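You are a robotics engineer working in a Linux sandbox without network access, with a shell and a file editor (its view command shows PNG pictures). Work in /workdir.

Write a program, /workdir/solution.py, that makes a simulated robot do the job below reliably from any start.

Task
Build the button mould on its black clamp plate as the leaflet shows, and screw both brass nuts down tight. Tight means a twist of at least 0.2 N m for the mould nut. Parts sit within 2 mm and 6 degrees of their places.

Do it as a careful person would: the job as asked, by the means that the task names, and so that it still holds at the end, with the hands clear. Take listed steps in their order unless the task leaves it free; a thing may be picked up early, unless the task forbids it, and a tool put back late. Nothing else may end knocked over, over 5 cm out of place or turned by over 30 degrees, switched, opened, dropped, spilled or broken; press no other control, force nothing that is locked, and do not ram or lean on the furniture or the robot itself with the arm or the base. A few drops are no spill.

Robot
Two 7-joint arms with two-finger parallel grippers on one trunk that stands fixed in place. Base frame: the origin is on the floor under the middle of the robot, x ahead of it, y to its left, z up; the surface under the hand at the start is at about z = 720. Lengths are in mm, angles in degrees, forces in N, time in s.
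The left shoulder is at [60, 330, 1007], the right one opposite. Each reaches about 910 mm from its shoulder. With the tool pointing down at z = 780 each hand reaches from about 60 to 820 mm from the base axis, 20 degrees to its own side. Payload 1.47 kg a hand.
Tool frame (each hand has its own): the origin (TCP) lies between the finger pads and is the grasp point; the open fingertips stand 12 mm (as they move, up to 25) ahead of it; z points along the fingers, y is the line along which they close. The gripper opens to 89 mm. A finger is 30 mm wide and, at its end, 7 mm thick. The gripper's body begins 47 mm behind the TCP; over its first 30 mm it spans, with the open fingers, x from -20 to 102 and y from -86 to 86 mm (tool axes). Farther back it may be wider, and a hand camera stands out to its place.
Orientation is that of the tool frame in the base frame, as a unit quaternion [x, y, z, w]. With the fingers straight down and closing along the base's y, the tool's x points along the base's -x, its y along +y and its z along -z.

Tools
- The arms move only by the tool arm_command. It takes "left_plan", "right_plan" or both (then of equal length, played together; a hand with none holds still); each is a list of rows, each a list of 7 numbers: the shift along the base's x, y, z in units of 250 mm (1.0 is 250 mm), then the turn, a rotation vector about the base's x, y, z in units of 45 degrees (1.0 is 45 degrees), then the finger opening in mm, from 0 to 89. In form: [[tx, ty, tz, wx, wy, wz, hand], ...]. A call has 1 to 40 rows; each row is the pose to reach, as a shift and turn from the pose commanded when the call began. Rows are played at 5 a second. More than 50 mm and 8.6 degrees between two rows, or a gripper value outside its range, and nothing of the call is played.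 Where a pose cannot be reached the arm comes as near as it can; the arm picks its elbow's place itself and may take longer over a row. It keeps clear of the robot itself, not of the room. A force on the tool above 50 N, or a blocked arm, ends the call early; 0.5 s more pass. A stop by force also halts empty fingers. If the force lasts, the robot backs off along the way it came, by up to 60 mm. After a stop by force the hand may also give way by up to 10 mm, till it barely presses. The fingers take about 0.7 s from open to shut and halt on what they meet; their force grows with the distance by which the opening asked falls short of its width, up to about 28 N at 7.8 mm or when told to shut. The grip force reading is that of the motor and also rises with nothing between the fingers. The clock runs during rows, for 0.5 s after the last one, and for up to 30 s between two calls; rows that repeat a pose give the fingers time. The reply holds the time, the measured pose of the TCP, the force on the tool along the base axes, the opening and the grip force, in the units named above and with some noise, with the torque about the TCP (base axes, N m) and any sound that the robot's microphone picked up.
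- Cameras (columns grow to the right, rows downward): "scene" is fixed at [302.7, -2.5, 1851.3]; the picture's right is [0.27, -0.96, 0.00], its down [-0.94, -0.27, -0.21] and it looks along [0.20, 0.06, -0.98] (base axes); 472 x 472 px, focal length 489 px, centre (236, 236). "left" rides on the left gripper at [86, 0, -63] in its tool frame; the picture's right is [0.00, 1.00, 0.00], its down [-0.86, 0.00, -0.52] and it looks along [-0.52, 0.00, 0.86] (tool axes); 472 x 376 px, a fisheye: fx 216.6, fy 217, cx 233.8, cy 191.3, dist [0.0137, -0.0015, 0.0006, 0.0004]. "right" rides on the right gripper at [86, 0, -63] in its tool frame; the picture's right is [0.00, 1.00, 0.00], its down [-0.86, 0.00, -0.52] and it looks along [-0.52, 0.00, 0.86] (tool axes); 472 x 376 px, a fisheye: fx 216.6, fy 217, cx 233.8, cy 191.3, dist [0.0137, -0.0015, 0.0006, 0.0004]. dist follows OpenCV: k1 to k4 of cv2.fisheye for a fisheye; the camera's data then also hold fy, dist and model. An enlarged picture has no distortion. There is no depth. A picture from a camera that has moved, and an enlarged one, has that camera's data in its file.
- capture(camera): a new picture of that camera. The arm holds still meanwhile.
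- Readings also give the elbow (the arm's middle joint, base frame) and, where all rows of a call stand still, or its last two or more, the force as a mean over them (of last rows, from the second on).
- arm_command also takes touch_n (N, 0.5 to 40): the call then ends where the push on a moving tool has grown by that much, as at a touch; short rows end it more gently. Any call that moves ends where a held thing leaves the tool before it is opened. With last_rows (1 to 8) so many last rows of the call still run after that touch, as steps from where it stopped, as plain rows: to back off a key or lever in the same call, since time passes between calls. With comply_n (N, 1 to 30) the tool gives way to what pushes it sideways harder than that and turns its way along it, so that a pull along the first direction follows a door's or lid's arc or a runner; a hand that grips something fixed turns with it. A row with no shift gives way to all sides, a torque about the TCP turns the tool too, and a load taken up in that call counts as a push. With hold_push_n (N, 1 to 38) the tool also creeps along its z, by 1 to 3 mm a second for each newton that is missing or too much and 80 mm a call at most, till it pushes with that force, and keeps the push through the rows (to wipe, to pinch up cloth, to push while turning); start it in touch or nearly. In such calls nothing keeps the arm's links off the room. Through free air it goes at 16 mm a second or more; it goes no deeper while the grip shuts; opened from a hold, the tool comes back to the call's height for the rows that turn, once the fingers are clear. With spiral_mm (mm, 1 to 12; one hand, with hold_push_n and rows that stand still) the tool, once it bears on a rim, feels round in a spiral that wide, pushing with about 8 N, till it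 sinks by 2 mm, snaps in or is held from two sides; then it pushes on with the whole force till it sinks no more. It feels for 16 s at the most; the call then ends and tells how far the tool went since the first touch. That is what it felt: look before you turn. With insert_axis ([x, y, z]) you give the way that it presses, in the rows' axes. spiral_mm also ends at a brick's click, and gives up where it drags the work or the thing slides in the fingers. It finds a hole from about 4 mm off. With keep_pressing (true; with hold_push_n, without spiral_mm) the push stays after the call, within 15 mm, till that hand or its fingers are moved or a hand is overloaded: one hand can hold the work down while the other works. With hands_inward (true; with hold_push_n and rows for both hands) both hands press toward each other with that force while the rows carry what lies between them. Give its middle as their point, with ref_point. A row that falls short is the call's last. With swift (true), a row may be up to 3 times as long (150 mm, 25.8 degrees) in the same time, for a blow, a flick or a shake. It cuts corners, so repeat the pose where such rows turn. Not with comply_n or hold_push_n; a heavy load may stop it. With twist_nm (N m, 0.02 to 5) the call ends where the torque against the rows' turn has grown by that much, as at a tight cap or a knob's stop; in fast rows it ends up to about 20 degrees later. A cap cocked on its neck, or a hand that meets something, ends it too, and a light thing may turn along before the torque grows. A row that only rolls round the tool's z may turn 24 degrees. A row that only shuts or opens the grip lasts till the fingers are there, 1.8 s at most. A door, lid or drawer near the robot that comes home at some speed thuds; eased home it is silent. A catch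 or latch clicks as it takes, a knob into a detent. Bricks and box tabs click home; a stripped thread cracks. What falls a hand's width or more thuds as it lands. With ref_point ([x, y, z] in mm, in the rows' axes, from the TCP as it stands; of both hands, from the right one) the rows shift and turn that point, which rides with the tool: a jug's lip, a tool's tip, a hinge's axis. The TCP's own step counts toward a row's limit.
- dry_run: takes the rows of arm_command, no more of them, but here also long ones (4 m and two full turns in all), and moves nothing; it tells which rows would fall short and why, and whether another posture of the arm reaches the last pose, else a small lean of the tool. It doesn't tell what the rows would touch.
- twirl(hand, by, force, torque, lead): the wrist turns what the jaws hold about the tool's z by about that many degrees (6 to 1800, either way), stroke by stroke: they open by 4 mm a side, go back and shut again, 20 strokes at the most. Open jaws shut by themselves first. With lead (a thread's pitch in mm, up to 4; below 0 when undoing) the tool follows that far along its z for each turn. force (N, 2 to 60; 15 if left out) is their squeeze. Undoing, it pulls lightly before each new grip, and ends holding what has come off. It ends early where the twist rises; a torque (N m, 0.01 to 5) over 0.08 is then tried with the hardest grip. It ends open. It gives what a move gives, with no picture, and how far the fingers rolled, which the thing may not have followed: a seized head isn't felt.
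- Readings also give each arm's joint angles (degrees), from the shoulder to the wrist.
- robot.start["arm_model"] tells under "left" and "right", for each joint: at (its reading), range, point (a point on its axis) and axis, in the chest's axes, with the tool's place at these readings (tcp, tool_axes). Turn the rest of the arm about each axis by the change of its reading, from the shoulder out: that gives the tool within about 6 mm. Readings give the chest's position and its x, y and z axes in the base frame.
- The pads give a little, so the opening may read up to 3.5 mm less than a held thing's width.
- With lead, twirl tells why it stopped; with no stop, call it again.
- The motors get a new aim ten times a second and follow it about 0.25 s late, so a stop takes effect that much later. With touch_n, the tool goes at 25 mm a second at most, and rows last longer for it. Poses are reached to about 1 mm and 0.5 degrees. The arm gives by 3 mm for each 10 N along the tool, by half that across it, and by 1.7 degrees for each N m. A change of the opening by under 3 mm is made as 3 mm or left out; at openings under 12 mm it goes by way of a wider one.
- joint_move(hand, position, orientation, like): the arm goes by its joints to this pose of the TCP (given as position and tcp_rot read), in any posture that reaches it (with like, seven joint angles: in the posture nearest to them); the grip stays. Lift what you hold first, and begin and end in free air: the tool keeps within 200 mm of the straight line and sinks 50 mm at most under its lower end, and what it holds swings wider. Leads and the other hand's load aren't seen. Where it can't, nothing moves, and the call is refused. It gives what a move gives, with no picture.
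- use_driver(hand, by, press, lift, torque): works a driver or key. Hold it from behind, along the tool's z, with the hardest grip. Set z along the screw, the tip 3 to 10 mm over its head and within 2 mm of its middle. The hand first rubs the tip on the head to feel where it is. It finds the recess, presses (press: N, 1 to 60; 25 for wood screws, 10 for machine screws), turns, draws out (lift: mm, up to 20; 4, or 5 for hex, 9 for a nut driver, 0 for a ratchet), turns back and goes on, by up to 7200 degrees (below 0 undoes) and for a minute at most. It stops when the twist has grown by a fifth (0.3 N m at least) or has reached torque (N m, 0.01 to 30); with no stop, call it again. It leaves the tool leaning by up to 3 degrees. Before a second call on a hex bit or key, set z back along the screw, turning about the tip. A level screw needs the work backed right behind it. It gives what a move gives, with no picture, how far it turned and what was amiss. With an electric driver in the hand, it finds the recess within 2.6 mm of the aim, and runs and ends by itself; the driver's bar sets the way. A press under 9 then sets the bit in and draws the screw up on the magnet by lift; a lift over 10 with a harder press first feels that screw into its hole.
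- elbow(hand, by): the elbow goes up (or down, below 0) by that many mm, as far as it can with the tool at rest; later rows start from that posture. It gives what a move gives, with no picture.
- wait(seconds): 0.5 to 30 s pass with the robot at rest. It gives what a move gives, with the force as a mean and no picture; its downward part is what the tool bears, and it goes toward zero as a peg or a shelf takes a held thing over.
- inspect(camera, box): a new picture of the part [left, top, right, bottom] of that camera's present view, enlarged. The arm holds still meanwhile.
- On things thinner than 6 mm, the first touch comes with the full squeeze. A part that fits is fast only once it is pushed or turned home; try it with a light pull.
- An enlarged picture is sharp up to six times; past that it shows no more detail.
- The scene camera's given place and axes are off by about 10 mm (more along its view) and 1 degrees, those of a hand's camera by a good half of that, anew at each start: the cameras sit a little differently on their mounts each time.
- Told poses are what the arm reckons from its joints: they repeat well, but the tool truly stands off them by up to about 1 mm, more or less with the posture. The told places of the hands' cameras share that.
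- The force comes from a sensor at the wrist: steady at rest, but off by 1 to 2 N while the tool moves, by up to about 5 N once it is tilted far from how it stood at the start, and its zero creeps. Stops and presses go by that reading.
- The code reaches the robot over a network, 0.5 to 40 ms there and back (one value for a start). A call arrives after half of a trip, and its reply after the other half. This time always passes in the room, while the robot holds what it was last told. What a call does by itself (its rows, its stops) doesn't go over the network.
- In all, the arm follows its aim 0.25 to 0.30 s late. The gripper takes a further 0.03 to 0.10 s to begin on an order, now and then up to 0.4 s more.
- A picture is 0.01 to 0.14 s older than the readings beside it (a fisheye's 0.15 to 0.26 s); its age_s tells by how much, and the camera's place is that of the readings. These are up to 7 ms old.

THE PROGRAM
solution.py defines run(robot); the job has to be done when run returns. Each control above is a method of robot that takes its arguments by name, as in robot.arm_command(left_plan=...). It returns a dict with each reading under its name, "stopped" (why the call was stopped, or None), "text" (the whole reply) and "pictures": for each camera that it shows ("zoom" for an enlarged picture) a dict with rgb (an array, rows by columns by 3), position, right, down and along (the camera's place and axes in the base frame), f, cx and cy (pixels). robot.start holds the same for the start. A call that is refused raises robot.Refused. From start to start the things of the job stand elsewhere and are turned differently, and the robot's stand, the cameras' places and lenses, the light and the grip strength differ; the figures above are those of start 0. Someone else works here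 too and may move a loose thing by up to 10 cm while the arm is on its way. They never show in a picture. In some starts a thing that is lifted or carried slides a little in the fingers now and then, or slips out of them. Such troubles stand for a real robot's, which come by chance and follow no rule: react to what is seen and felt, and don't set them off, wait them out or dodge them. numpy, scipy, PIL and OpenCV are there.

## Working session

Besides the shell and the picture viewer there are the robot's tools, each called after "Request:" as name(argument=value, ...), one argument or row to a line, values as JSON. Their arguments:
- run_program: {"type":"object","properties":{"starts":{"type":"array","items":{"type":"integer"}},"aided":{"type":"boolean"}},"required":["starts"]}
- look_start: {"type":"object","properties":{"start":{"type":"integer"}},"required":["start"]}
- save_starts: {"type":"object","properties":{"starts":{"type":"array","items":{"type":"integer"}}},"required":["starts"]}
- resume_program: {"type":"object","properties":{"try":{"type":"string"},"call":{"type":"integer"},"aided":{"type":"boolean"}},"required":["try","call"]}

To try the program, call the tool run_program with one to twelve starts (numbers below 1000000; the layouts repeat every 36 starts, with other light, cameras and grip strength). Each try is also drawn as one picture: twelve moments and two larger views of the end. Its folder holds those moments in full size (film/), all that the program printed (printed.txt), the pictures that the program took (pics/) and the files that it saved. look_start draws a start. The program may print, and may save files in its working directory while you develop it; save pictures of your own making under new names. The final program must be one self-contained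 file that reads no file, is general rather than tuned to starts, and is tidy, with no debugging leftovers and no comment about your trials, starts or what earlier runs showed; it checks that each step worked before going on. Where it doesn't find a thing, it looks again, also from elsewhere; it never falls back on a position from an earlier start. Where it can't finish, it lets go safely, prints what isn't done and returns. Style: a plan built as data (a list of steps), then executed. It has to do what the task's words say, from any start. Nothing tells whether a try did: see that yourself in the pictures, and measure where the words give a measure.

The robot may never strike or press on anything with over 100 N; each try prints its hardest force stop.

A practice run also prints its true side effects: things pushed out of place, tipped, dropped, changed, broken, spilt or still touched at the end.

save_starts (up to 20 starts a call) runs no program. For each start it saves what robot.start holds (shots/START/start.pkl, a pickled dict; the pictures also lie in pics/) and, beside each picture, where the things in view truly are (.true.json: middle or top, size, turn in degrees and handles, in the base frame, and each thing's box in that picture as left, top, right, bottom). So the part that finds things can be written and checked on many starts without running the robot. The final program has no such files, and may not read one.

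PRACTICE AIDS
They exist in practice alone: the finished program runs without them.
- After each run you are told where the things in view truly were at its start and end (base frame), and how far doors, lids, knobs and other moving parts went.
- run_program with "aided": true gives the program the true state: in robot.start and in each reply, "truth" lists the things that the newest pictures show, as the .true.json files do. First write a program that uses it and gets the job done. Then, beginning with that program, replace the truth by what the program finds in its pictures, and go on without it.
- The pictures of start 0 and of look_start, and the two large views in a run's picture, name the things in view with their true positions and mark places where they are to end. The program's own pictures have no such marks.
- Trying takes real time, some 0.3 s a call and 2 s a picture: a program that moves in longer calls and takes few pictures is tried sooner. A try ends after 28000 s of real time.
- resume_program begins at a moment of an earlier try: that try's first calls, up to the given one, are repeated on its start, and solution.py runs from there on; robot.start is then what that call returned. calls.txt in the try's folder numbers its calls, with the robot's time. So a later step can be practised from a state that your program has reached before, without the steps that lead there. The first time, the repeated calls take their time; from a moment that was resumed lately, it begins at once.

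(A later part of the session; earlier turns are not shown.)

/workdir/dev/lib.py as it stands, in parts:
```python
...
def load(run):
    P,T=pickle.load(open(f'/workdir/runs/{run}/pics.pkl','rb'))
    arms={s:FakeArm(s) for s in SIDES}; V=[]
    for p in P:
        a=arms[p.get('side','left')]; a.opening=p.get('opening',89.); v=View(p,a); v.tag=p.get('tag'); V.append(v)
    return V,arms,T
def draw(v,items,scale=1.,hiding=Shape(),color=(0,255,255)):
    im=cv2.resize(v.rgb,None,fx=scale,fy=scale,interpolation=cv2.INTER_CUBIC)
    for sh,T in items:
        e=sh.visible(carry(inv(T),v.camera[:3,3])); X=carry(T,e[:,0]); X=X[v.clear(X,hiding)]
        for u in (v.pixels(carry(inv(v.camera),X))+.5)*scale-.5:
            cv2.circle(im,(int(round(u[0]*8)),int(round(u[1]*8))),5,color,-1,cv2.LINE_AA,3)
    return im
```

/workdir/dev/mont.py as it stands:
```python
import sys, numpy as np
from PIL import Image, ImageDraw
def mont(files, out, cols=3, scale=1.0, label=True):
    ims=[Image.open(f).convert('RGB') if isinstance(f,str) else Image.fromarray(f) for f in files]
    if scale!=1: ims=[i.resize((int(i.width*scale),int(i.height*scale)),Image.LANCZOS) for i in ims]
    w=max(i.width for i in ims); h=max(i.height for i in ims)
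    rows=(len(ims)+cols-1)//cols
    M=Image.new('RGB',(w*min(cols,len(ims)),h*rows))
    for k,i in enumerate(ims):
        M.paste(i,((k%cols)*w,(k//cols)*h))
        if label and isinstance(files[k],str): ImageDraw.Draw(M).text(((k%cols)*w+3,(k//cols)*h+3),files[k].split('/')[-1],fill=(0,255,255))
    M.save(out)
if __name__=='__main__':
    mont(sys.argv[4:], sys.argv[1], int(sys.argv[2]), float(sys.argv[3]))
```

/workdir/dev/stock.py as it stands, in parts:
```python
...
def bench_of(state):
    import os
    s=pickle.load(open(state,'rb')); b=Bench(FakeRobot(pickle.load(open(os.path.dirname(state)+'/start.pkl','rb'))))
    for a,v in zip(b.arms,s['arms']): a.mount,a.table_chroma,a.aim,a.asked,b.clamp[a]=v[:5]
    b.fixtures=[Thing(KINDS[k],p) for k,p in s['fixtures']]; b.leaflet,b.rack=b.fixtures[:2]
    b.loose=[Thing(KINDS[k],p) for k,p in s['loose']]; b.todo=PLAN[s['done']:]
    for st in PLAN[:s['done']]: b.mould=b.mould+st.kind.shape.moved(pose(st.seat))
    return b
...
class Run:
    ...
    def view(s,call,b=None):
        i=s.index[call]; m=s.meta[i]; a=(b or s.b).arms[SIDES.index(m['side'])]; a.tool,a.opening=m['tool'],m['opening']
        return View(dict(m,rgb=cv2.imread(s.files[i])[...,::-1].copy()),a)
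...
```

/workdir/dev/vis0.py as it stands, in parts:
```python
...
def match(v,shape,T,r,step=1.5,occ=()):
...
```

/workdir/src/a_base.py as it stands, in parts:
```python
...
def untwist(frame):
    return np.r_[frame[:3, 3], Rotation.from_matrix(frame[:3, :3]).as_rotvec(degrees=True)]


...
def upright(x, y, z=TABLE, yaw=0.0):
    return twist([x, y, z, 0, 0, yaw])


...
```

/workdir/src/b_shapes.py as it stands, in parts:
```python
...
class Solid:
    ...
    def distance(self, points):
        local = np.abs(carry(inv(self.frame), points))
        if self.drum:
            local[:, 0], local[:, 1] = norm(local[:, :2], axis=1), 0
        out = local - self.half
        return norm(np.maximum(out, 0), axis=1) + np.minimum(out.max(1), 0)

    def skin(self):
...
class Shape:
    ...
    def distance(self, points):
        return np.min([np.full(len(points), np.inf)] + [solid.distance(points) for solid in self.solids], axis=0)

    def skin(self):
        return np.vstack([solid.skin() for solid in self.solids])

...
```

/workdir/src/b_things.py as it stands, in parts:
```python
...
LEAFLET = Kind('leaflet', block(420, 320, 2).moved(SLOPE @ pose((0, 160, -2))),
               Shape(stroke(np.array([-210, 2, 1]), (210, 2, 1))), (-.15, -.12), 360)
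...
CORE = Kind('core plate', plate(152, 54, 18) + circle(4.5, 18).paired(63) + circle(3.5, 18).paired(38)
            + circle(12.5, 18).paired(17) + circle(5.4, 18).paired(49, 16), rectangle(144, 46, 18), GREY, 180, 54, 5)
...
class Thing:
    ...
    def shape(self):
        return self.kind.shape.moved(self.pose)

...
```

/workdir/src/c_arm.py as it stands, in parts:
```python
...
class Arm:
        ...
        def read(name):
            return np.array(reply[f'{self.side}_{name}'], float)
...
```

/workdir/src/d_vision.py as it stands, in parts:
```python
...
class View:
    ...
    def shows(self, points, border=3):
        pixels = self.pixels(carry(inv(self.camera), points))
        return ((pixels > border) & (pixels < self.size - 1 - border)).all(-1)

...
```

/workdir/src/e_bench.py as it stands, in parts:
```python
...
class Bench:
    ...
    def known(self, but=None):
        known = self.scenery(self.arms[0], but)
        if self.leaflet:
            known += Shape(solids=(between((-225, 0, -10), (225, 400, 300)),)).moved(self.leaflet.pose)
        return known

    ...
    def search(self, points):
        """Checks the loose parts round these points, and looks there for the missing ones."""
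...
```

```bash
cd /workdir; cat dev/lib.py; cat > /tmp/a.py <<'E'
exec(open('/workdir/dev/stock.py').read())
R=Run('027_start5'); b=bench_of(R.dir+'/state_08.pkl')
print([(t.kind.name,np.round(untwist(t.pose)[[0,1,5]])) for t in b.fixtures+b.loose])
t=Thing(CORE,upright(745,283,yaw=153))
b.loose=[x for x in b.loose if x.kind is not CORE]
print(b.known().distance(t.shape.skin()).min(), [(x.kind.name,round(x.shape.distance(t.shape.skin()).min(),1)) for x in b.fixtures+b.loose])
E
python /tmp/a.py; ls runs/027_start5/ov | grep -E "^06[56]"; python dev/mont.py /tmp/m.jpg 2 0.8 runs/027_start5/ov/066[456]_close00.jpg runs/027_start5/ov/0646_over.jpg
```

```text
import glob,pickle,sys,time
sys.path.insert(0,'/workdir/dev')
from mont import mont
for f in sorted(glob.glob('/workdir/src/*.py')): exec(compile(open(f).read(),f,'exec'))
np.set_printoptions(precision=2,suppress=True,linewidth=170)
class FakeArm:
    def __init__(s,side): s.side=side; s.mount=np.eye(4); s.opening=89.
def load(run):
    P,T=pickle.load(open(f'/workdir/runs/{run}/pics.pkl','rb'))
    arms={s:FakeArm(s) for s in SIDES}; V=[]
    for p in P:
        a=arms[p.get('side','left')]; a.opening=p.get('opening',89.); v=View(p,a); v.tag=p.get('tag'); V.append(v)
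    return V,arms,T
def draw(v,items,scale=1.,hiding=Shape(),color=(0,255,255)):
    im=cv2.resize(v.rgb,None,fx=scale,fy=scale,interpolation=cv2.INTER_CUBIC)
    for sh,T in items:
        e=sh.visible(carry(inv(T),v.camera[:3,3])); X=carry(T,e[:,0]); X=X[v.clear(X,hiding)]
        for u in (v.pixels(carry(inv(v.camera),X))+.5)*scale-.5:
            cv2.circle(im,(int(round(u[0]*8)),int(round(u[1]*8))),5,color,-1,cv2.LINE_AA,3)
    return im
[('leaflet', array([788.,  29., -94.])), ('pin rack', array([738.,  10.,  90.])), ('wooden block', array([ 736., -141.,    0.])), ('cavity plate', array([ 589., -275.,   65.])), ('locating ring', array([ 799., -254.,    0.])), ('core plate', array([784., 364., 166.])), ('guide pillar', array([ 668., -257.,    0.])), ('mould nut', array([ 500., -126.,    0.])), ('guide pillar', array([533.,   2.,   0.])), ('sprue bush', array([328., -95.,   0.])), ('mould nut', array([ 677., -107.,    0.])), ('core insert', array([ 432., -224.,    0.])), ('core insert', array([737., 160.,   0.]))]
-7.305999297993026 [('leaflet', np.float64(-0.8)), ('pin rack', np.float64(126.8)), ('wooden block', np.float64(348.3)), ('cavity plate', np.float64(466.3)), ('locating ring', np.float64(454.2)), ('guide pillar', np.float64(494.7)), ('mould nut', np.float64(435.9)), ('guide pillar', np.float64(314.3)), ('sprue bush', np.float64(503.0)), ('mould nut', np.float64(340.8)), ('core insert', np.float64(554.5)), ('core insert', np.float64(74.3))]
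0652_note.jpg
0664_close00.jpg
0664_close10.jpg
0668_close00.jpg
0668_close01.jpg
0668_close10.jpg
0668_close11.jpg
```

View /tmp/m.jpg

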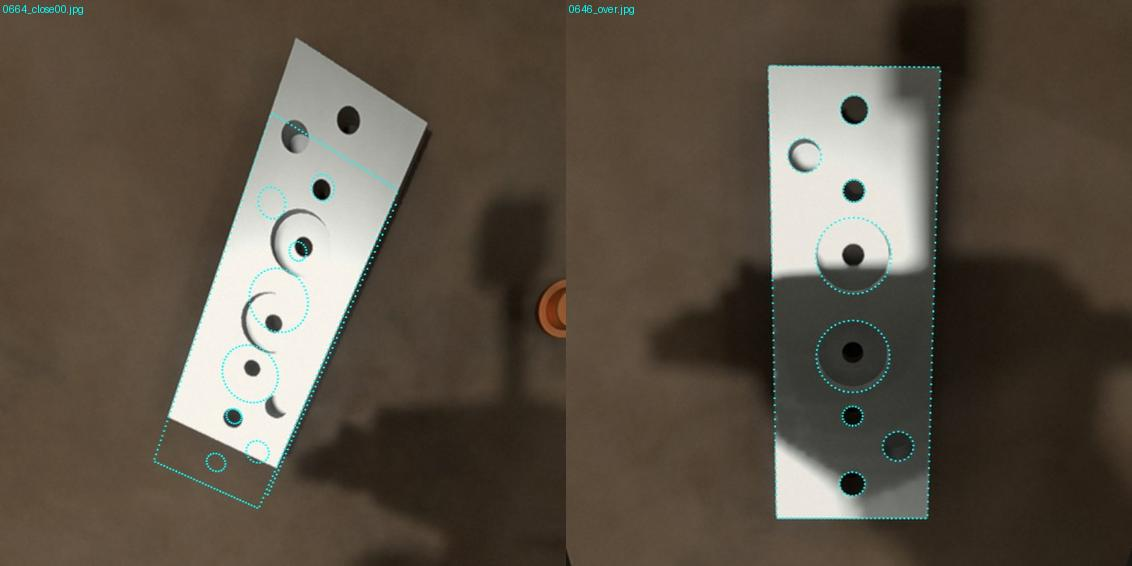

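```bash
cd /workdir; cat > /tmp/a.py <<'E'
exec(open('/workdir/dev/stock.py').read())
import json
for d in sorted(glob.glob('/workdir/runs/02[2-7]_*')):
    n=d.split('start')[1]
    f=sorted(glob.glob(d+'/state_*.pkl'))
    if not f: continue
    s=pickle.load(open(f[0],'rb'))
    t=[]
    for j in glob.glob(f'/workdir/shots/{n}/pics/*scene*.true.json'):
        x=json.load(open(j)); x=x if isinstance(x,list) else x.get('things',x)
        t=[{k:v for k,v in e.items() if k in('name','centre','yaw','size','top','middle')} for e in x if 'leaf' in e['name']]
    print(d[-12:],np.round(untwist(s['fixtures'][0][1])[[0,1,5]]),np.round(s['arms'][0][4][:2,3]),t)
R=Run('027_start5'); b=R.b
ims=[]
for m in R.meta[:32]:
    v=R.view(m['call'])
    if v.shows(b.leaflet.shape.edges[:,0]).mean()>0.05:
        ims.append(cv2.resize(draw(v,[(LEAFLET.shape,b.leaflet.pose)]),(330,330)))
print(len(ims))
ims=(ims+[ims[0]*0]*8)[:8]
cv2.imwrite('/tmp/m.jpg',np.vstack([np.hstack(ims[:4]),np.hstack(ims[4:])])[...,::-1])
E
python /tmp/a.py
```

```text
s/022_start2 [831. -10. -90.] [610.   0.] []
s/022_start4 [829. -31. -89.] [660. -50.] []
s/022_start5 [789.  29. -94.] [610.   2.] []
s/022_start6 [ 906. -161.  -88.] [ 709. -100.] []
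/024_start10 [809. 103. -87.] [610.  50.] []
/024_start11 [799. -26. -84.] [ 610. -100.] []
s/024_start6 [ 904. -131.  -88.] [ 710. -100.] []
s/024_start7 [812.  41. -88.] [610.   0.] []
s/024_start8 [821. 108. -87.] [610. 100.] []
s/024_start9 [801.  53. -82.] [610.  50.] []
s/025_start0 [793.  77. -92.] [610.  50.] []
s/025_start1 [824.  97. -89.] [611. 100.] []
/025_start12 [812. -68. -90.] [610. -49.] []
/025_start13 [853. 147. -96.] [660.  50.] []
/025_start14 [ 804. -120.  -89.] [ 610. -100.] []
s/025_start6 [ 906. -162.  -88.] [ 710. -100.] []
s/026_start1 [823. 144. -89.] [611. 100.] []
s/026_start3 [800. -68. -85.] [ 610. -100.] []
s/026_start4 [829. -33. -89.] [660. -50.] []
s/026_start6 [ 906. -165.  -88.] [ 710. -100.] []
/027_start10 [810. 103. -87.] [610.  50.] []
/027_start11 [799. -25. -84.] [ 610. -100.] []
s/027_start5 [788.  29. -94.] [610.   2.] []
s/027_start7 [812.  41. -88.] [610.   0.] []
s/027_start9 [801.  53. -82.] [610.  50.] []
9
```

View /tmp/m.jpg

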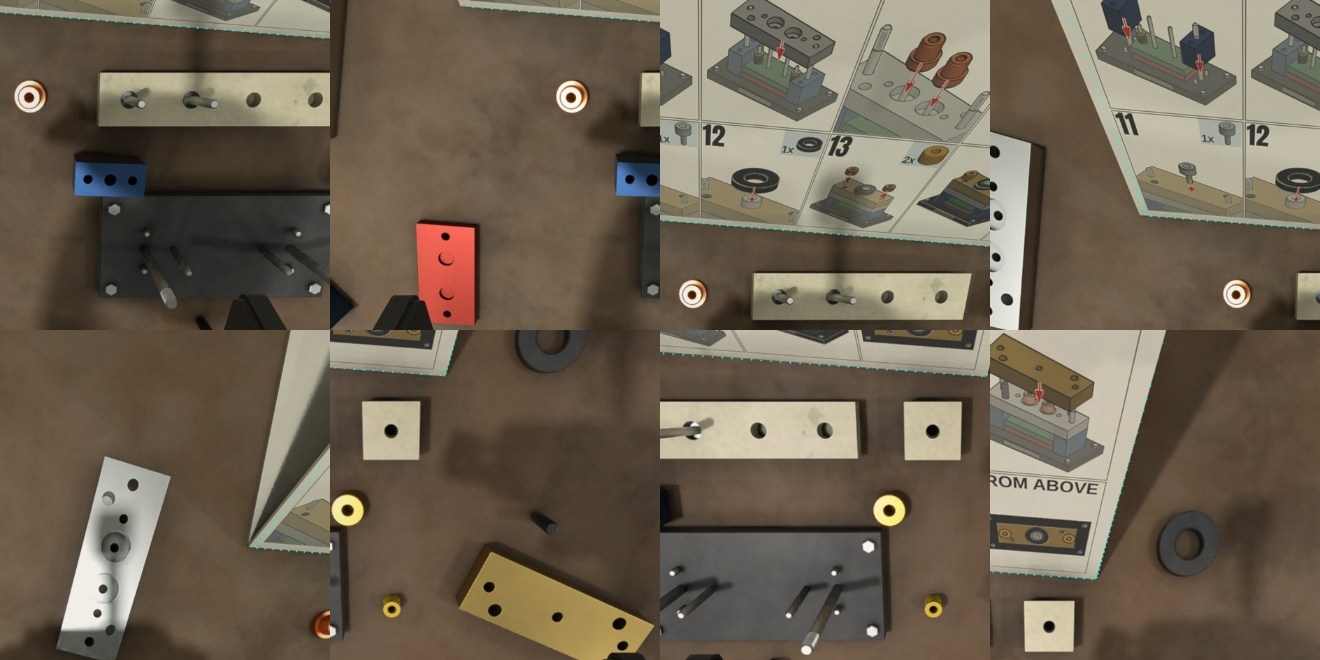

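```bash
cd /workdir; cat > /tmp/a.py <<'E'
exec(open('/workdir/dev/stock.py').read())
R=Run('027_start5'); b=R.b
ims=[]
for m in R.meta:
    if m['call']<560 or m['call']>712: continue
    v=R.view(m['call'])
    if v.shows(b.leaflet.shape.edges[:,0]).mean()>0.03:
        im=cv2.resize(draw(v,[(LEAFLET.shape,b.leaflet.pose)]),(330,330)); cv2.putText(im,str(m['call']),(5,20),0,.6,(255,255,0),2); ims.append(im)
print(len(ims))
ims=(ims+[ims[0]*0]*12)[:12]
cv2.imwrite('/tmp/m.jpg',np.vstack([np.hstack(ims[i:i+4]) for i in (0,4,8)])[...,::-1])
E
python /tmp/a.py; grep -n "^65[2-6] " runs/027_start5/raw.txt | cut -c1-250
```

```text
15
8131:652 inspect 1.46 times; it has an f, cx and cy of its own
8132:653 arm_command clock: 1202.4
8152:654 arm_command clock: 1204.5
8173:655 arm_command clock: 1205.9
8195:656 arm_command clock: 1207.5
```

View /tmp/m.jpg

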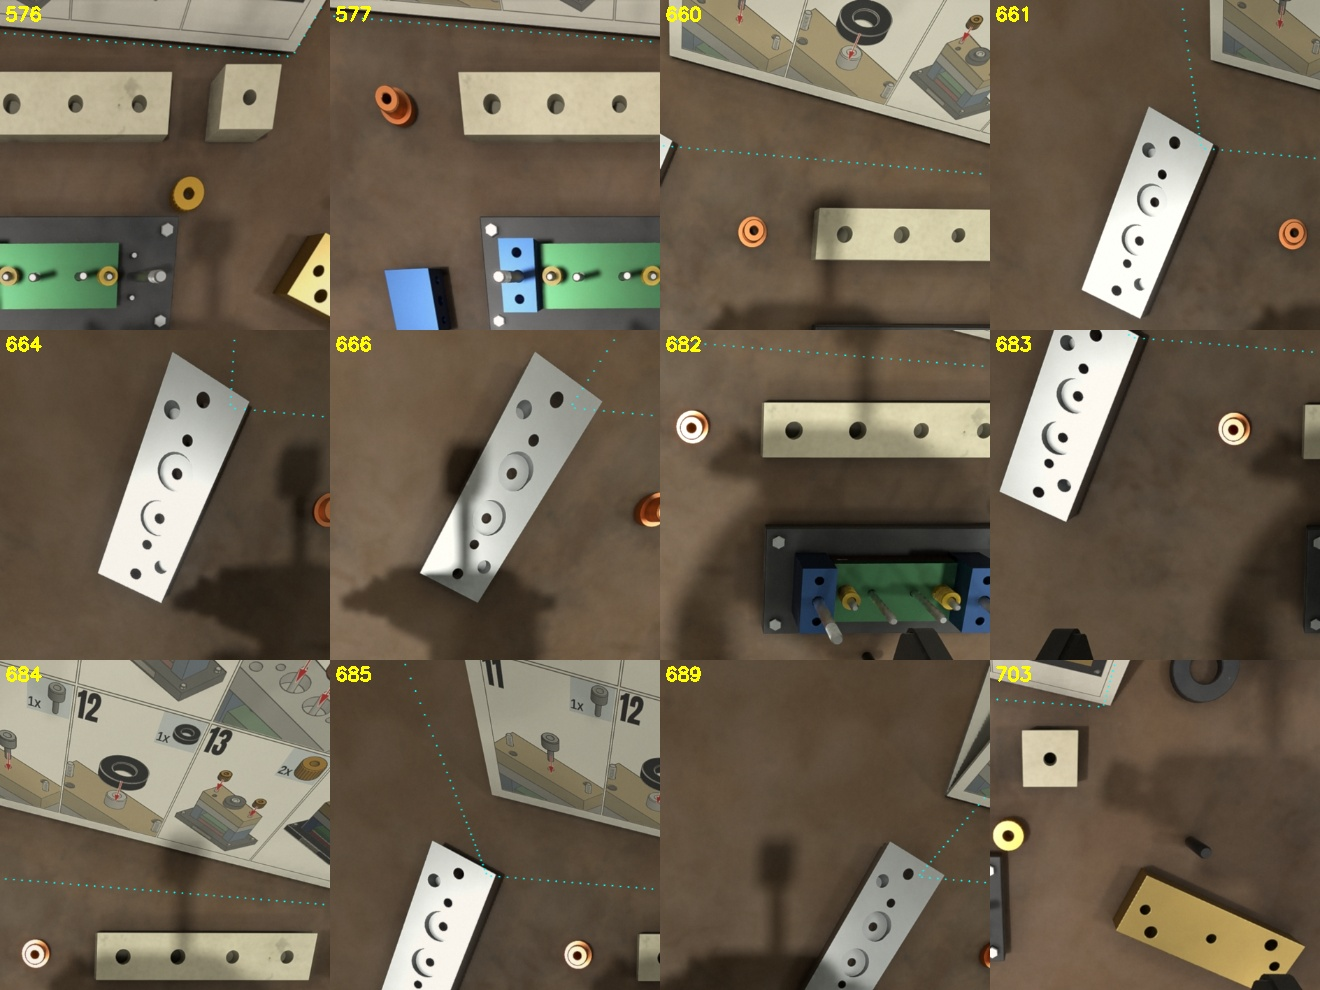

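```bash
cd /workdir; sed -n '/checkpoint 2/,$p' runs/027_start11/log.txt | grep -v "^\S* \S*    close" | cut -c1-230 | head -70
```

```text
[210 373] checkpoint 2 real 547 cpu 125
[210 373] STEP ejector pin (-17, 0, 20) right 3.4 [735.48 -17.19 724.    30.17] lean 20 hold [-8.42  0.   70.27] yaw at seat 0
[212 376]   overhead [-0.4  0.4 -0. ] 1.0
[215 382]   hover [-0.32 -0.19 -0.  ] 1.0
[217 386]   shut 5.9 [ 0.84  0.37 -0.47  0.04  0.17  0.05] [0.4 0.6 0.4] [-0.06 -0.02 -0.01]
[218 386]   noted [-0.05 -0.31 -0.   -0.    0.    0.  ]  5.9 truth [-0.16 -0.26  0.12] tilt 0
[221 390]   mould [ 0.63 -0.7  -0.48] 0.89 at point [0.56 0.63]
[222 392]     !sound thud
[223 393] DROP at [ 577.93 -116.39  912.89] opening 0.0
[223 393] TROUBLE the right hand did not get there (injected drop)
[228 398]   check 0 [ 1.95 -0.68 -0.7  -0.41  1.84 -0.  ] 0.25
[228 398]   check 4 [ 0.82  1.04  4.23 -0.12  0.15 -0.  ] 0.41
[234 399] TRUTH [('ejector pin', [532.0, -66.0, 725.0], -116.0, 93), ('ejector pin', [611.0, -82.0, 770.0], -6.0, 0)]
[234 399]   rated [('fallen ejector pin', 0.39, 0.68, 532, -67, 720, 155), ('fallen ejector pin', 0.39, 0.68, 530, -65, 720, -25), ('ejector pin', 0.32, 0.66, 611, -82, 744, 0), ('ejector pin', 0.25, 0.64, 611, -82, 744, 0)]
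[250 454] stock 16 of 16 gone [] new [('fallen ejector pin', 532, -67, 720, 155)]
[250 454] CHOICE inf 2.9 2.1
[250 454] LIFT fallen ejector pin right [531.75 -67.19 720.     0.     0.   154.63] to [445.    45.   750.01] roll 113 1
[252 470]   overhead [-0.1  -0.02  0.47] 0.74
[255 477]   hover [-0.76 -1.66  0.74] 0.9
[257 481]   shut 5.9 [-0.51 -0.09 -0.13 -0.14 -0.34 -0.19] [ 1.2  0.6 -0.4] [-0.08  0.11 -0.06]
[258 481]   noted [-0.41  0.07  0.   -0.    0.    0.3 ]  5.9 truth [0.83 0.36 0.18] tilt 93
[261 491]     MISS [ 74.1    2.07 -37.86   0.93  -0.19  -0.31] [0.5 0.6 0.5]
[262 495]     MISS [ 5.15  0.39 -1.81 -0.12 -0.04  0.15] [0.8 0.8 0.2]
[262 495] TROUBLE the right hand did not get there (out of reach)
[276 523] TRUTH [('ejector pin', [533.0, -67.0, 724.0], -116.0, 93), ('ejector pin', [611.0, -82.0, 770.0], -6.0, 0)]
[276 523]   rated [('fallen ejector pin', 0.41, 0.73, 533, -68, 720, 156), ('fallen ejector pin', 0.41, 0.47, 532, -68, 720, -24), ('ejector pin', 0.27, 0.64, 610, -81, 744, 0), ('ejector pin', 0.34, 0.25, 614, -42, 734, 0)]
[280 538] stock 16 of 16 gone [] new [('fallen ejector pin', 533, -66, 720, 155)]
[280 538] CHOICE inf 5.5 2.1
[280 538] LIFT fallen ejector pin right [533.05 -66.48 720.     0.     0.   155.11] to [400.    30.   750.01] roll 113 -3
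[282 551]   overhead [-0.04  2.3   0.15] 0.73
[285 559]   hover [-0.68 -1.54  0.7 ] 0.9
[287 563]   shut 5.9 [-0.02  0.38  0.16  0.01  0.17  0.33] [ 0.6  0.3 -0.1] [-0.03  0.06 -0.03]
[288 563]   noted [-0.24 -0.37 -0.   -0.    0.   -0.79]  5.9 truth [0.16 0.09 0.21] tilt 93
[292 575]   in hand [ 0.09  0.05 -0.01  0.08 -0.06  0.15] (0, 0, 0, 0.97) 5.9 truth [ 1.02 -0.33 -0.01] tilt 0
[294 579]     set down [ 0.22  0.21 -0.53] [0.5 1.1 0.3]
[303 590] TRUTH [('ejector pin', [397.0, 27.0, 750.0], 165.0, 0), ('ejector pin', [611.0, -82.0, 770.0], -6.0, 0)]
[303 590] stock 16 of 16 gone [] new []
[303 590] STEP ejector pin (-17, 0, 20) right 0.6 [397.32  26.72 720.    45.  ] lean 0 hold [ 0.    0.   66.63] yaw at seat 45
[306 598]   overhead [-0.07  0.26  0.  ] 1.0
[309 604]   hover [-0.33  0.32  0.  ] 0.82
[311 608]   shut 5.9 [-0.05 -0.12 -0.67 -0.11 -0.04 -0.03] [ 0.2  0.  -0.5] [0.01 0.01 0.01]
[312 608]   noted [-0.34  0.04 -0.    0.   -0.   -0.  ]  5.9 truth [ 0.54 -0.19  0.09] tilt 0
[315 613]   mould [ 0.96 -0.37 -0.6 ] 0.92 at point [0.19 0.97]
[318 619]   in hand [ 0.02  0.07  0.01  0.   -0.01  0.  ] (0, 0, 0, 1.0) 5.9 truth [ 0.09 -0.69 -0.01] tilt 0
[320 623]     down [0.49 0.17 0.06] [-1.5 -0.9  4.4] [-0.02  0.16  0.01]
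[321 623]   in hand [-0.5  -0.01 -0.08 -0.    0.42 -0.  ] (0, 0, 0, 0.95) 5.9 truth [ 0.27 -0.41  0.28] tilt 0
[321 623]     lowered [ 0.04 -0.11 -0.02  0.11  0.37  0.17]
[326 629]   check 0 [ 1.06  0.43  0.73 -0.02  0.45 -0.  ] 0.99
[326 629] checkpoint 3 real 809 cpu 198
[326 629] STEP retainer plate (0, 0, 24) right 5.4 [412.38 155.07 720.    -4.94] lean 0 hold [ 0.    0.   25.09] yaw at seat 90
[328 633]   overhead [-0.32 -0.06  0.22] 1.0
[331 640]   hover [-0.53  0.26 -0.01] 1.0
[333 644]   shut 50.0 [ 0.06  0.04 -0.61  0.11 -0.    0.09] [ 0.  -0.1 -0.7] [ 0.02 -0.05  0.02]
[334 644]   noted [-0.2   0.06 -0.   -0.   -0.    0.01]  50.0 truth [ 0.42 -0.37 -0.26] tilt 0
[337 651] DROP at [ 593.6  -140.64  867.44] opening 0.0
[337 651] TROUBLE the right hand did not get there (injected drop)
[343 656]   check 0.0 [ 0.37 -0.35 -9.9   0.17  0.09 -0.11] 0.0
[343 656]   check 4.0 [-1.28 -1.81  1.47  0.15  0.16 -0.07] 0.48
[343 656]   check 8.0 [ 1.71 -2.3   6.76  0.45  0.4  -0.19] 0.43
[343 656]   check 12.0 [ 0.08 -2.75 10.42  0.22 -0.05 -0.16] 0.37
[343 656]   check 16.0 [-0.16  0.6  16.29  0.06 -0.12  0.12] 0.13
[343 656]   check 20.0 [-0.36  0.54 21.11  0.13  0.01 -0.29] 0.15
[343 656]   check 24.0 [ 0.48  0.7  23.19  0.25  0.1  -0.31] 0.16
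[343 656]   check 28.0 [-0.94  0.4  28.09 -0.09 -0.5   0.11] 0.19
[343 656]   check 32.0 [ 0.41  1.06 34.64 -0.11  0.8   0.27] 0.25
[343 656]   check 36.0 [ 0.55  1.   35.14 -0.23  0.31  0.32] 0.25
[343 656]   check 40.0 [-0.21  1.16 39.78 -0.2  -0.89  0.66] 0.2
[343 656]   check 44.0 [ 0.18  0.78 42.11 -0.26  0.04  0.51] 0.19
[343 656]   check 48.0 [-0.96 -0.25 48.88 -0.15 -0.37 -0.12] 0.25
[343 656]   check 52.0 [ 0.16 -0.26 52.32  0.21 -0.71 -0.05] 0.24
```

```bash
cd /workdir; sed -n '/checkpoint 3/,$p' runs/027_start11/log.txt | grep -v "^\S* \S*   check" | cut -c1-250 | tail -n +8 | head -42; ls runs/027_start11/ov | grep -E "^03[4-9]" | tr '\n' ' '
```

```text
[337 651] TROUBLE the right hand did not get there (injected drop)
[349 661] TRUTH [('retainer plate', [539.0, -114.0, 734.0], -111.0, 13)]
[349 661]   rated [('retainer plate', 0.57, 0.99, 541, -114, 729, 69), ('retainer plate', 0.12, 0.52, 612, -102, 744, 90), ('retainer plate', 0.19, 0.35, 553, -82, 731, 69), ('retainer plate', 0.11, 0.26, 506, -126, 720, 157)]
[353 670]    close retainer plate 0.41 0.97 0.97 [ 540.45 -113.53  729.47   -6.9   -10.04   68.81]
[353 670]   rated [('mould nut', 0.58, 0.8, 501, -108, 720, 0), ('fallen mould nut', 0.16, 0.27, 516, -172, 720, 148), ('fallen mould nut', 0.08, 0.28, 501, -111, 720, 62), ('mould nut', 0.09, 0.23, 624, -137, 744, 0)]
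[357 679]    close mould nut 0.61 0.9 0.91 [ 500.86 -107.03  720.      0.      0.      0.  ]
[357 679]    close fallen mould nut 0.08 0.26 0.29 [ 502.21 -105.16  720.      0.      0.     77.21]
[357 679] stock 15 of 15 gone ['mould nut'] new [('retainer plate', 540, -114, 729, 69), ('mould nut', 501, -107, 720, 0)]
[357 679] STEP retainer plate (0, 0, 24) right 7.1 [ 540.45 -113.53  729.47   68.81] lean 10 hold [-3.92  0.   27.35] yaw at seat 90
[359 685]   overhead [ 0.26  0.34 -0.06] 1.0
[362 692]   hover [-0.52 -0.04 -0.09] 0.99
[363 694]   TOUCH at grip [ 1.88  1.89 -6.9  -0.02  0.04  0.12] [ 0.4 -0.4 -0.3]
[364 695] TROUBLE something is in the way of the fingers at the retainer plate
[370 698] TRUTH [('retainer plate', [539.0, -114.0, 734.0], -111.0, 13)]
[370 698] stock 15 of 15 gone [] new []
[370 698] STEP retainer plate (0, 0, 24) right 11.0 [ 540.55 -113.52  729.71   68.7 ] lean 10 hold [-3.92  0.   27.35] yaw at seat 90
[372 704]   overhead [-0.13  0.39  0.05] 1.0
[375 711]   hover [ 0.06 -0.22 -0.07] 0.98
[376 713]   TOUCH at grip [ 2.08  1.2  -7.33 -0.02 -0.08 -0.19] [ 0.6 -0.2  0. ]
[377 714] TROUBLE something is in the way of the fingers at the retainer plate
[383 718] TRUTH [('retainer plate', [539.0, -114.0, 734.0], -111.0, 13)]
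[383 718] stock 15 of 15 gone [] new []
[383 718] STEP retainer plate (0, 0, 24) right 15.2 [ 540.48 -113.52  729.28   68.79] lean 10 hold [-9.92  0.   27.35] yaw at seat 90
[385 724]   overhead [-0.11  0.23 -0.03] 1.0
[388 731]   hover [-0.15 -0.16 -0.08] 1.0
[389 733]   TOUCH at grip [ 2.37  1.99 -7.16  0.25 -0.04 -0.25] [ 0.4 -0.1  0.1]
[390 734] TROUBLE something is in the way of the fingers at the retainer plate
[396 737] TRUTH [('retainer plate', [540.0, -114.0, 734.0], -111.0, 13)]
[396 737] stock 15 of 15 gone [] new []
[396 737] STEP retainer plate (0, 0, 24) right 19.3 [ 540.72 -113.51  728.98   68.91] lean 10 hold [-9.92  0.   27.35] yaw at seat 90
[398 743]   overhead [ 0.09  0.38 -0.06] 1.0
[401 751]   hover [-0.3  -0.03 -0.08] 1.0
[402 753]   TOUCH at grip [ 2.56  1.59 -7.65  0.04 -0.03  0.06] [ 0.6 -0.5 -0.3]
[403 754] TROUBLE something is in the way of the fingers at the retainer plate
[403 754] GIVING UP the retainer plate could not be fitted
[404 758] end real 924 cpu 224
0341_check.jpg 0351_close00.jpg 0355_close00.jpg 0355_close01.jpg 0359_over.jpg 0362_hover.jpg 0372_over.jpg 0375_hover.jpg 0385_over.jpg 0388_hover.jpg 0398_over.jpg 
```

```bash
cd /workdir; python dev/mont.py /tmp/m.jpg 3 0.65 runs/027_start11/ov/{0341_check,0351_close00,0359_over,0362_hover,0375_hover,0388_hover}.jpg
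```

```text
(no output)
```

View /tmp/m.jpg

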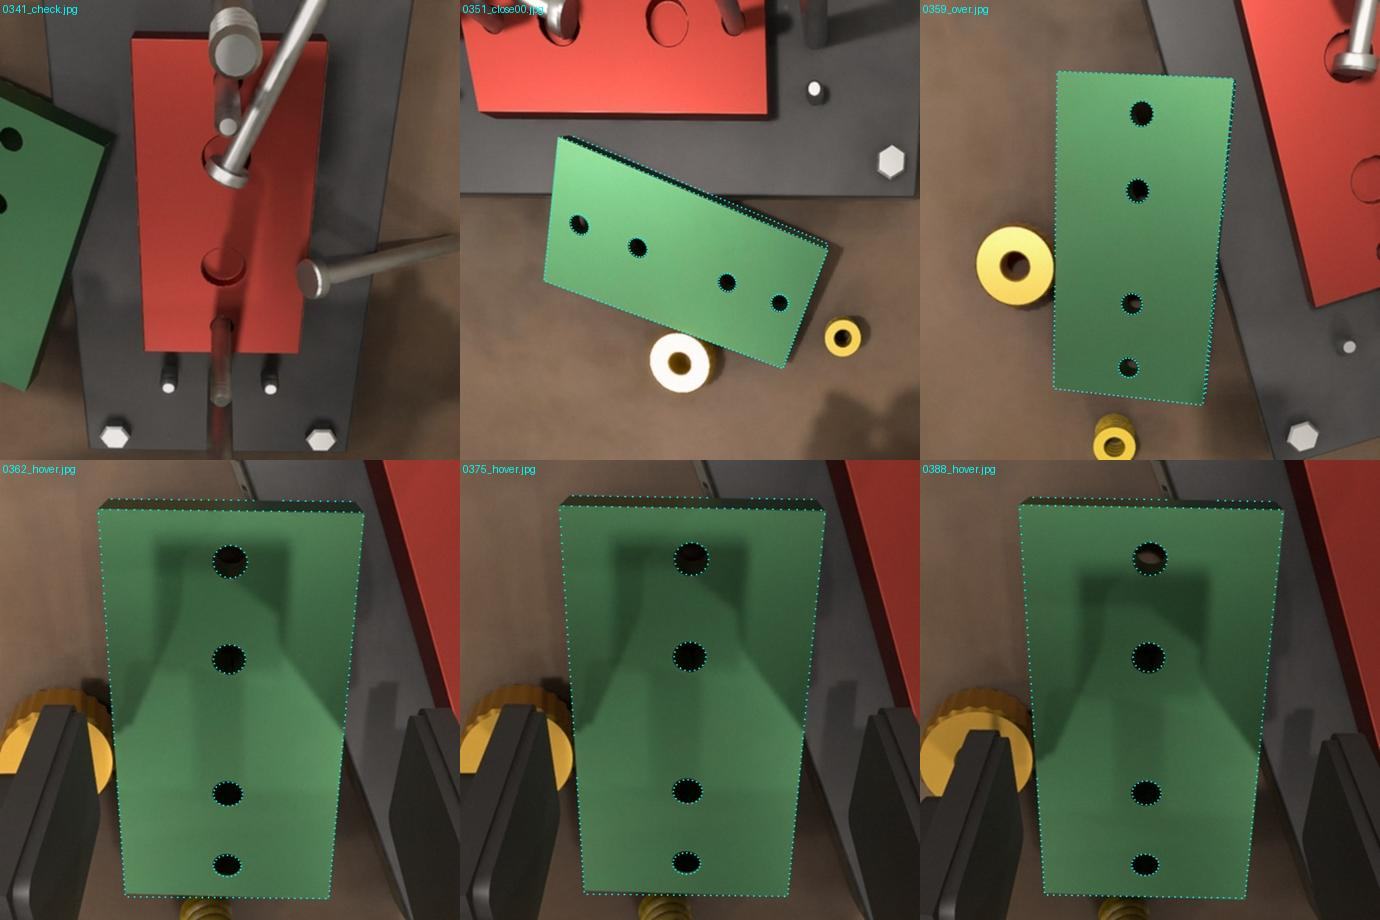

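```bash
cd /workdir; cat dev/q6.py; sed -n '/checkpoint 1 /,/checkpoint 2 /p' runs/027_start9/log.txt | grep -E "LIFT|MISS|TROUBLE|stopped" | cut -c1-200;  sed -n '/checkpoint 3 /,/checkpoint 4 /p' runs/027_start5/log.txt | grep -E "STEP|LIFT|MISS|TROUBLE|stopped|DROP" | cut -c1-200; grep -A22 -E "^(259|260|261|262) arm_command" runs/027_start11/raw.txt | grep -E "arm_command|right_(position|joint|elbow)|short|reach|limit" | cut -c1-260
```

```text
# share of random resting places near the mould at which some grip exists
exec(open('/workdir/dev/stock.py').read())
from multiprocessing import Pool
CASE=[(1,PIN),(2,PIN),(4,SPRING),(5,SPRING),(6,RISER),(7,RISER),(10,INSERT),(12,PILLAR),(14,SPRUE),(15,RING),(16,NUT)]
def one(a):
    (n,part),seed=CASE[a[0]],a[1]; rng=np.random.default_rng(seed*100+a[0])
    run=['025_start0','025_start13','025_start14','025_start1','025_start6'][seed%5]
    b=bench_of(f'/workdir/runs/{run}/state_{n:02d}.pkl'); cl=b.clamp[b.arms[0]]
    old=next(t for t in b.loose if t.kind is part); b.loose.remove(old)
    kinds=[part]*(part is not PIN and part is not PILLAR and part is not SPRUE)+[k for k in FALLEN if k.part is part]
    known=b.known()
    for _ in range(300):
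        k=kinds[rng.integers(len(kinds))]; p=carry(cl,(rng.uniform(-130,130),rng.uniform(-85,85),0))
        tops=[TABLE]+[s.skin()[:,2].max() for s in known.solids if s.half[:2].min()>12.8 and s.distance(np.array([[p[0],p[1],s.frame[2,3]]]))[0]<0]
        t=Thing(k,upright(p[0],p[1],max(tops),rng.uniform(0,360)))
        if known.distance(t.shape.skin()).min()>-0.3: break
    b.loose.append(t); t0=time.time()
    m=best_shift(b,t); dt=time.time()-t0
    return a[0],m.cost,k.name,np.round(np.r_[carry(inv(cl),t.pose[:3,3]),heading((inv(cl)@t.pose)[:,0])]),run,dt
if __name__=='__main__':
    N=int(sys.argv[1]); res=Pool(os.cpu_count()).map(one,[(i,s) for i in range(len(CASE)) for s in range(N)],1) if __import__('builtins').__dict__.setdefault('os',__import__('os')) else 0
    for i,(n,part) in enumerate(CASE):
        r=[x for x in res if x[0]==i]; bad=[x for x in r if not np.isfinite(x[1])]
        print(n,part.name,f'{len(r)-len(bad)}/{len(r)}','t',round(np.mean([x[5] for x in r]),1),round(max(x[5] for x in r),1),' '.join(('F' if 'fallen' in x[2] else 'U')+str(x[3].astype(int).tolist()).replace(' ','')+'s'+x[4][9:] for x in bad[:5]))
[129 208] TROUBLE the left hand did not get there (injected drop)
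[152 260] LIFT fallen ejector pin right [ 510.65   66.61  720.     -0.     -0.   -176.84] to [400.     0.   750.01] roll 133 2
[165 302]     MISS [ 31.11   1.42 -15.07   0.02  -0.07   0.11] [-1.3  0.5  1.7]
[166 304]     MISS [ 26.37   1.33 -12.26   0.64  -0.83   0.1 ] [-1.1  0.5  1.5]
[166 304] TROUBLE the right hand did not get there (out of reach)
[184 348] LIFT fallen ejector pin right [511.04  64.61 720.     0.     0.   179.8 ] to [430.    60.   750.01] roll 129 -3
[255 444] STEP retainer plate (0, 0, 24) left 5.6 [328.24 327.03 720.   -80.05] lean 0 hold [ 0.    0.   25.09] yaw at seat -90
[266 465] DROP at [327.86 326.01 831.63] opening 0.0
[266 465] TROUBLE the left hand did not get there (injected drop)
[276 475]     MISS [-0.07 91.16  0.29 -0.25  0.21  0.21] [-0.1  0.3 -0.1]
[277 476]     MISS [ 0.18 91.36  0.03 -0.25  0.21  0.21] [-0.1  0.3 -0.3]
[277 476] TROUBLE the left hand did not get there (out of reach)
[337 565] STEP retainer plate (0, 0, 24) left 6.3 [329.01 325.68 720.   101.5 ] lean 0 hold [ 0.    0.   25.09] yaw at seat -90
259 arm_command clock: 482.8
right_position: [529.5, -64.1, 764.6]
right_joint angles: [52.9, 28.4, -19.5, 122.6, -49.8, 22.5, -73.9]
right_elbow: [184.0, -195.1, 1241.0]
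260 arm_command clock: 488.7
right_position: [425.0, 22.0, 874.6]
right_joint angles: [65.4, 3.2, -21.7, 143.1, 174.7, 28.7, -175.1]
right_elbow: [105.0, -279.0, 1297.0]
261 arm_command clock: 490.7
right_position: [425.6, 22.5, 845.3]
right_joint angles: [58.6, 8.1, -14.9, 143.6, 174.9, 34.1, -174.7]
right_elbow: [119.0, -259.0, 1289.9]
right hand out of reach, approached as far as the arm can: row 7 (row 7: joint 5, 7 at its end (1 is at the shoulder); short by 6.0 mm and 1.0 degrees)
262 arm_command clock: 494.7
right_position: [424.6, 24.0, 767.5]
right_joint angles: [126.7, 69.3, -65.0, 143.6, 175.6, 51.2, -109.3]
right_elbow: [-69.9, -75.6, 1089.9]
right hand out of reach, approached as far as the arm can: row 17 (row 17: joint 5 at its end (1 is at the shoulder); short by 5.0 mm and 1.0 degrees)
263 arm_command clock: 499.9
```

```bash
cd /workdir; cat > /tmp/b.py <<'E'
import glob,re
for d in sorted(glob.glob('/workdir/runs/02[0-7]_*')):
    L=open(d+'/log.txt').read().splitlines(); raw=open(d+'/raw.txt').read()
    step=''; out=[]; last=''
    for l in L:
        m=re.match(r'\[(\d+) (\d+)\] (.*)',l)
        if not m: continue
        t=m[3]
        if t.startswith('STEP'): step=t[5:22]; side='left' if ' left ' in t else 'right'
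        if t.startswith(('LIFT','SHIFT')): step=t[:22]; side='left' if ' left ' in t else 'right'
        if '!stopped' in t and 'left the' in t:
            r=re.search(r'^'+m[1]+r' arm_command.*?'+side+r'_position: (\[.*?\])',raw,re.S|re.M)
            out.append(f'{step.split("(")[0].strip()}@{m[1]} after {last} {r[1]}')
        if 'SLID' in t: out.append('slid '+step.split("(")[0].strip()+' '+t[6:45])
        last=t.split()[0]
    if out: print(d[-11:],*out,sep='\n    ')
E
python /tmp/b.py | cut -c1-140
```

```text
Traceback (most recent call last):
  File "/tmp/b.py", line 12, in <module>
    r=re.search(r'^'+m[1]+r' arm_command.*?'+side+r'_position: (\[.*?\])',raw,re.S|re.M)
                                             ^^^^
NameError: name 'side' is not defined. Did you mean: 'slice'?
```

```bash
cd /workdir; sed -i "s/step=''; out=\[\]/side='left'; step=''; out=[]/" /tmp/b.py; python /tmp/b.py | cut -c1-140
```

```text
/020_start2
    @443 after in [460.4, 459.6, 981.0]
    slid SHIFT guide pillar rig ?
/021_start2
    slid ejector pin  [ 1.57 -1.    0.82 -0.04 -1.17  0.08] 
/022_start2
    slid ejector plate  [-1.11 -0.05 -2.04 -0.    2.45 -0.05] 
    slid ejector plate  [ 1.02  0.06  1.73 -0.07 -0.53  0.28] 
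    retainer plate@155 after noted [526.4, 397.7, 866.2]
    slid return spring  [ 0.75  0.   -2.47  0.   -1.4   0.  ] 
    return spring@308 after mould [610.2, 37.2, 872.3]
    slid return spring  [-3.09  0.07 -2.08  0.03  5.99  0.01] 
    slid return spring  [ 0.46  0.1   3.37  0.   -0.84  0.  ] 
    slid return spring  [ 0.08 -0.07 -3.05  0.   -0.12 -0.  ] 
    slid return spring  [ 3.96 -0.    1.3   0.03 -7.77  0.01] 
    slid return spring  [-3.39 -0.03 -0.48 -0.03  6.96 -0.02] 
    slid riser block  [-1.2   0.   -5.28 -0.    1.88  0.02] 
    slid core plate  [-1.09 -0.   -0.02  0.    4.18  0.03] 
    slid core insert  [ 0.48 -0.02  3.33 -0.   -0.74 -0.  ] 
    mould nut@790 after noted [498.0, 56.9, 798.8]
/022_start4
    slid ejector pin  [-0.75 -0.08 -0.96 -0.03  0.55  0.05] 
    slid ejector pin  [-2.46  0.26 -2.21  0.14  1.94 -0.22] 
    slid return spring  [ 0.28  0.01  4.1  -0.   -0.53  0.  ] 
    slid return spring  [-0.36 -0.02 -4.09  0.    0.81 -0.  ] 
    slid return spring  [ 0.29  0.03  4.22 -0.   -0.57  0.  ] 
    slid return spring  [-0.18 -0.02 -4.05  0.    0.48 -0.  ] 
    slid core insert  [-0.83  0.1  -1.68  0.01  1.04 -0.04] 
    slid guide pillar  [-0.51  0.04  5.82 -0.    0.6  -0.01] 
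    slid guide pillar  [-0.06 -0.06 -6.09 -0.    0.01  0.01] 
    slid guide pillar  [-0.5   0.03  6.04 -0.    0.62 -0.01] 
    slid guide pillar  [-0.03 -0.02 -6.26 -0.   -0.06  0.01] 
    slid guide pillar  [-0.53  0.01  6.03 -0.    0.62 -0.01] 
    slid guide pillar  [ 5.5  -0.02  2.17 -0.01 -6.51 -0.  ] 
/022_start5
    return spring@343 after hover [582.3, -130.9, 753.8]
    slid core insert  [ 0.85 -0.01  0.69  0.   -1.3  -0.01] 
    slid guide pillar  [-0.42  0.02  4.94  0.    0.56 -0.01] 
    slid guide pillar  [ 0.06 -0.02 -5.03 -0.   -0.11  0.01] 
    slid guide pillar  [-0.44  0.03  4.41  0.    0.55 -0.01] 
    slid guide pillar  [ 0.04 -0.02 -4.55 -0.   -0.11  0.01] 
    slid guide pillar  [-0.42  0.02  4.41  0.    0.54 -0.01] 
/022_start6
    slid ejector pin  [ 0.66 -0.14  1.45 -0.07 -0.49  0.12] 
    slid ejector pin  [-0.76 -0.07 -1.45 -0.05  0.66  0.09] 
    slid ejector pin  [-0.65 -0.09 -0.81 -0.03  0.52  0.04] 
    retainer plate@151 after noted [514.5, 169.0, 864.2]
    return spring@234 after noted [701.9, -22.3, 875.5]
    slid return spring  [ 3.5  -0.09  2.8  -0.   -6.34 -0.01] 
024_start10
    slid core insert  [-2.38  0.01 -2.04 -0.    0.3  -0.  ] 
    slid core insert  [-4.17  0.01 -1.68 -0.02  6.58 -0.01] 
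    slid core insert  [ 1.62  0.01  0.67  0.01 -2.13 -0.  ] 
    slid core insert  [-0.84  0.07 -2.41 -0.    1.34 -0.01] 
    slid core insert  [ 1.17  0.01  2.47 -0.01  2.09 -0.  ] 
    slid core insert  [-2.55  0.08 -2.29 -0.    0.35  0.  ] 
    slid core insert  [-4.62  0.12 -2.   -0.    7.29 -0.01] 
    slid core insert  [ 3.08 -0.13  3.59  0.   -0.15 -0.  ] 
    slid guide pillar  [-4.64  0.29 -2.13  0.02  5.37 -0.08] 
    slid guide pillar  [ 1.97  0.31  3.36  0.01 -0.24 -0.03] 
024_start11
    slid core insert  [ 3.03  0.03  3.24 -0.   -1.18 -0.  ] 
    slid core insert  [-1.64 -0.01 -1.87  0.    0.01 -0.  ] 
    slid core insert  [ 1.88  0.05  2.4   0.    0.87 -0.  ] 
    slid core insert  [-2.47 -0.12 -2.13  0.    0.47 -0.  ] 
    slid core insert  [ 2.14  0.07  2.51  0.    1.92 -0.  ] 
    slid core insert  [ 3.    0.09  2.55  0.   -1.25 -0.  ] 
    slid core insert  [ 2.61  0.09  2.25 -0.   -0.69 -0.  ] 
    slid core insert  [-2.34 -0.16 -1.39 -0.   -0.79 -0.  ] 
    slid core insert  [ 2.92  0.1   2.44 -0.01 -1.21  0.  ] 
    slid core insert  [ 2.65  0.08  2.24 -0.01 -0.86  0.  ] 
    slid core insert  [-2.37 -0.09 -1.37 -0.   -0.57  0.  ] 
    slid cavity plate  [ 1.81  0.15  0.95 -0.   -1.12 -1.88] 
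/024_start6
    slid ejector pin  [ 0.04 -0.11 -1.26 -0.11 -0.02  0.19] 
    ejector pin@128 after noted [822.6, -20.3, 809.5]
    return spring@231 after noted [574.3, 271.9, 875.0]
    slid riser block  [ 0.18 -0.06 -3.73  0.02 -0.32 -0.09] 
    slid riser block  [-1.34  0.   -0.42  0.    1.73 -0.03] 
/024_start7
    slid core insert  [-2.61  0.18 -2.16 -0.    0.4   0.  ] 
/024_start8
    ejector plate@85 after noted [610.7, 43.8, 869.2]
    core plate@317 after noted [646.0, 444.3, 870.1]
    slid core plate  [-0.82 -0.03 -4.55  0.06  2.35 -0.11] 
    slid guide pillar  [-0.88  0.1  -0.79  0.    0.91 -0.01] 
    mould nut@517 after noted [414.5, -122.1, 762.8]
/024_start9
    slid core insert  [ 2.21  0.13  1.87  0.   -0.48 -0.  ] 
    slid core insert  [ 2.66  0.18  2.14  0.   -1.34  0.  ] 
    slid core insert  [-2.07 -0.11 -1.82  0.   -0.1  -0.  ] 
    slid core insert  [ 5.74  0.18  4.36  0.01 -6.87  0.  ] 
    slid core insert  [ 2.16  0.17  1.4   0.   -0.31  0.01] 
/025_start0
    slid retainer plate  [-0.21 -0.03 -4.25  0.    0.17 -0.06] 
    return spring@173 after noted [586.3, 112.2, 871.8]
    return spring@247 after noted [616.5, -75.5, 872.3]
025_start12
    ejector pin@106 after hidden [727.0, 28.7, 809.3]
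    ejector pin@151 after noted [653.6, -6.3, 913.1]
025_start13
    slid ejector plate  [-0.36  0.05 -1.62 -0.02  2.38  0.07] 
    cavity plate@416 after noted [671.1, -57.5, 872.2]
    SHIFT mould nut right@593 after noted [587.4, -82.9, 873.0]
/025_start6
    slid ejector pin  [ 0.99  0.07 -0.75  0.02 -0.77 -0.04] 
    slid ejector pin  [-0.52 -0.12  1.29 -0.09  0.48  0.15] 
    riser block@232 after noted [659.2, 203.8, 893.5]
    slid SHIFT riser block left  [ 0.31  0.02 -1.1  -0.   -0.23  0.  ] 
    SHIFT mould nut left [@619 after noted [461.8, 30.3, 870.2]
    SHIFT mould nut right@844 after noted [505.6, 30.4, 869.8]
    slid SHIFT mould nut right  [ 0.13  0.01 -3.05  0.   -0.25  0.  ] 
    SHIFT mould nut right@1090 after noted [475.5, -0.1, 870.4]
/026_start4
    slid cavity plate  [ 1.37  0.1  -0.34 -0.   -0.68 -0.17] 
    slid cavity plate  [-1.61  0.04  0.49 -0.01  1.89 -0.03] 
    slid cavity plate  [-0.65 -0.03  1.   -0.07 -0.99  0.19] 
    slid cavity plate  [ 2.16 -0.08  0.34 -0.   -1.57 -0.38] 
    slid cavity plate  [ 1.29  0.05 -0.15  0.   -0.76 -0.01] 
/026_start6
    slid ejector pin  [ 0.61  0.11  1.74  0.05 -0.5  -0.08] 
    slid ejector pin  [ 0.54  0.01 -3.03  0.02 -0.49 -0.03] 
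    ejector pin@245 after mould [692.3, -86.6, 887.3]
    retainer plate@558 after noted [710.7, -168.8, 867.0]
    SHIFT core plate right@702 after noted [516.1, -2.0, 869.7]
    SHIFT core plate right@772 after noted [519.9, -30.0, 868.8]
    riser block@1021 after noted [678.3, 252.8, 891.8]
    slid SHIFT fallen riser blo  [ 0.1   0.07 -2.69  0.08 -0.07 -0.1 ] 
    slid riser block  [-0.04 -0.01 -4.39 -0.   -0.03  0.02] 
    core plate@1159 after noted [590.2, -30.2, 873.1]
    slid core plate  [ 0.61 -0.06 -7.85  0.02 -3.39 -0.14] 
    slid core plate  [-0.91 -0.09  1.5  -0.07 -0.14  0.62] 
/027_start5
    slid ejector pin  [-0.24  0.05 -2.87 -0.    0.19  0.  ] 
```

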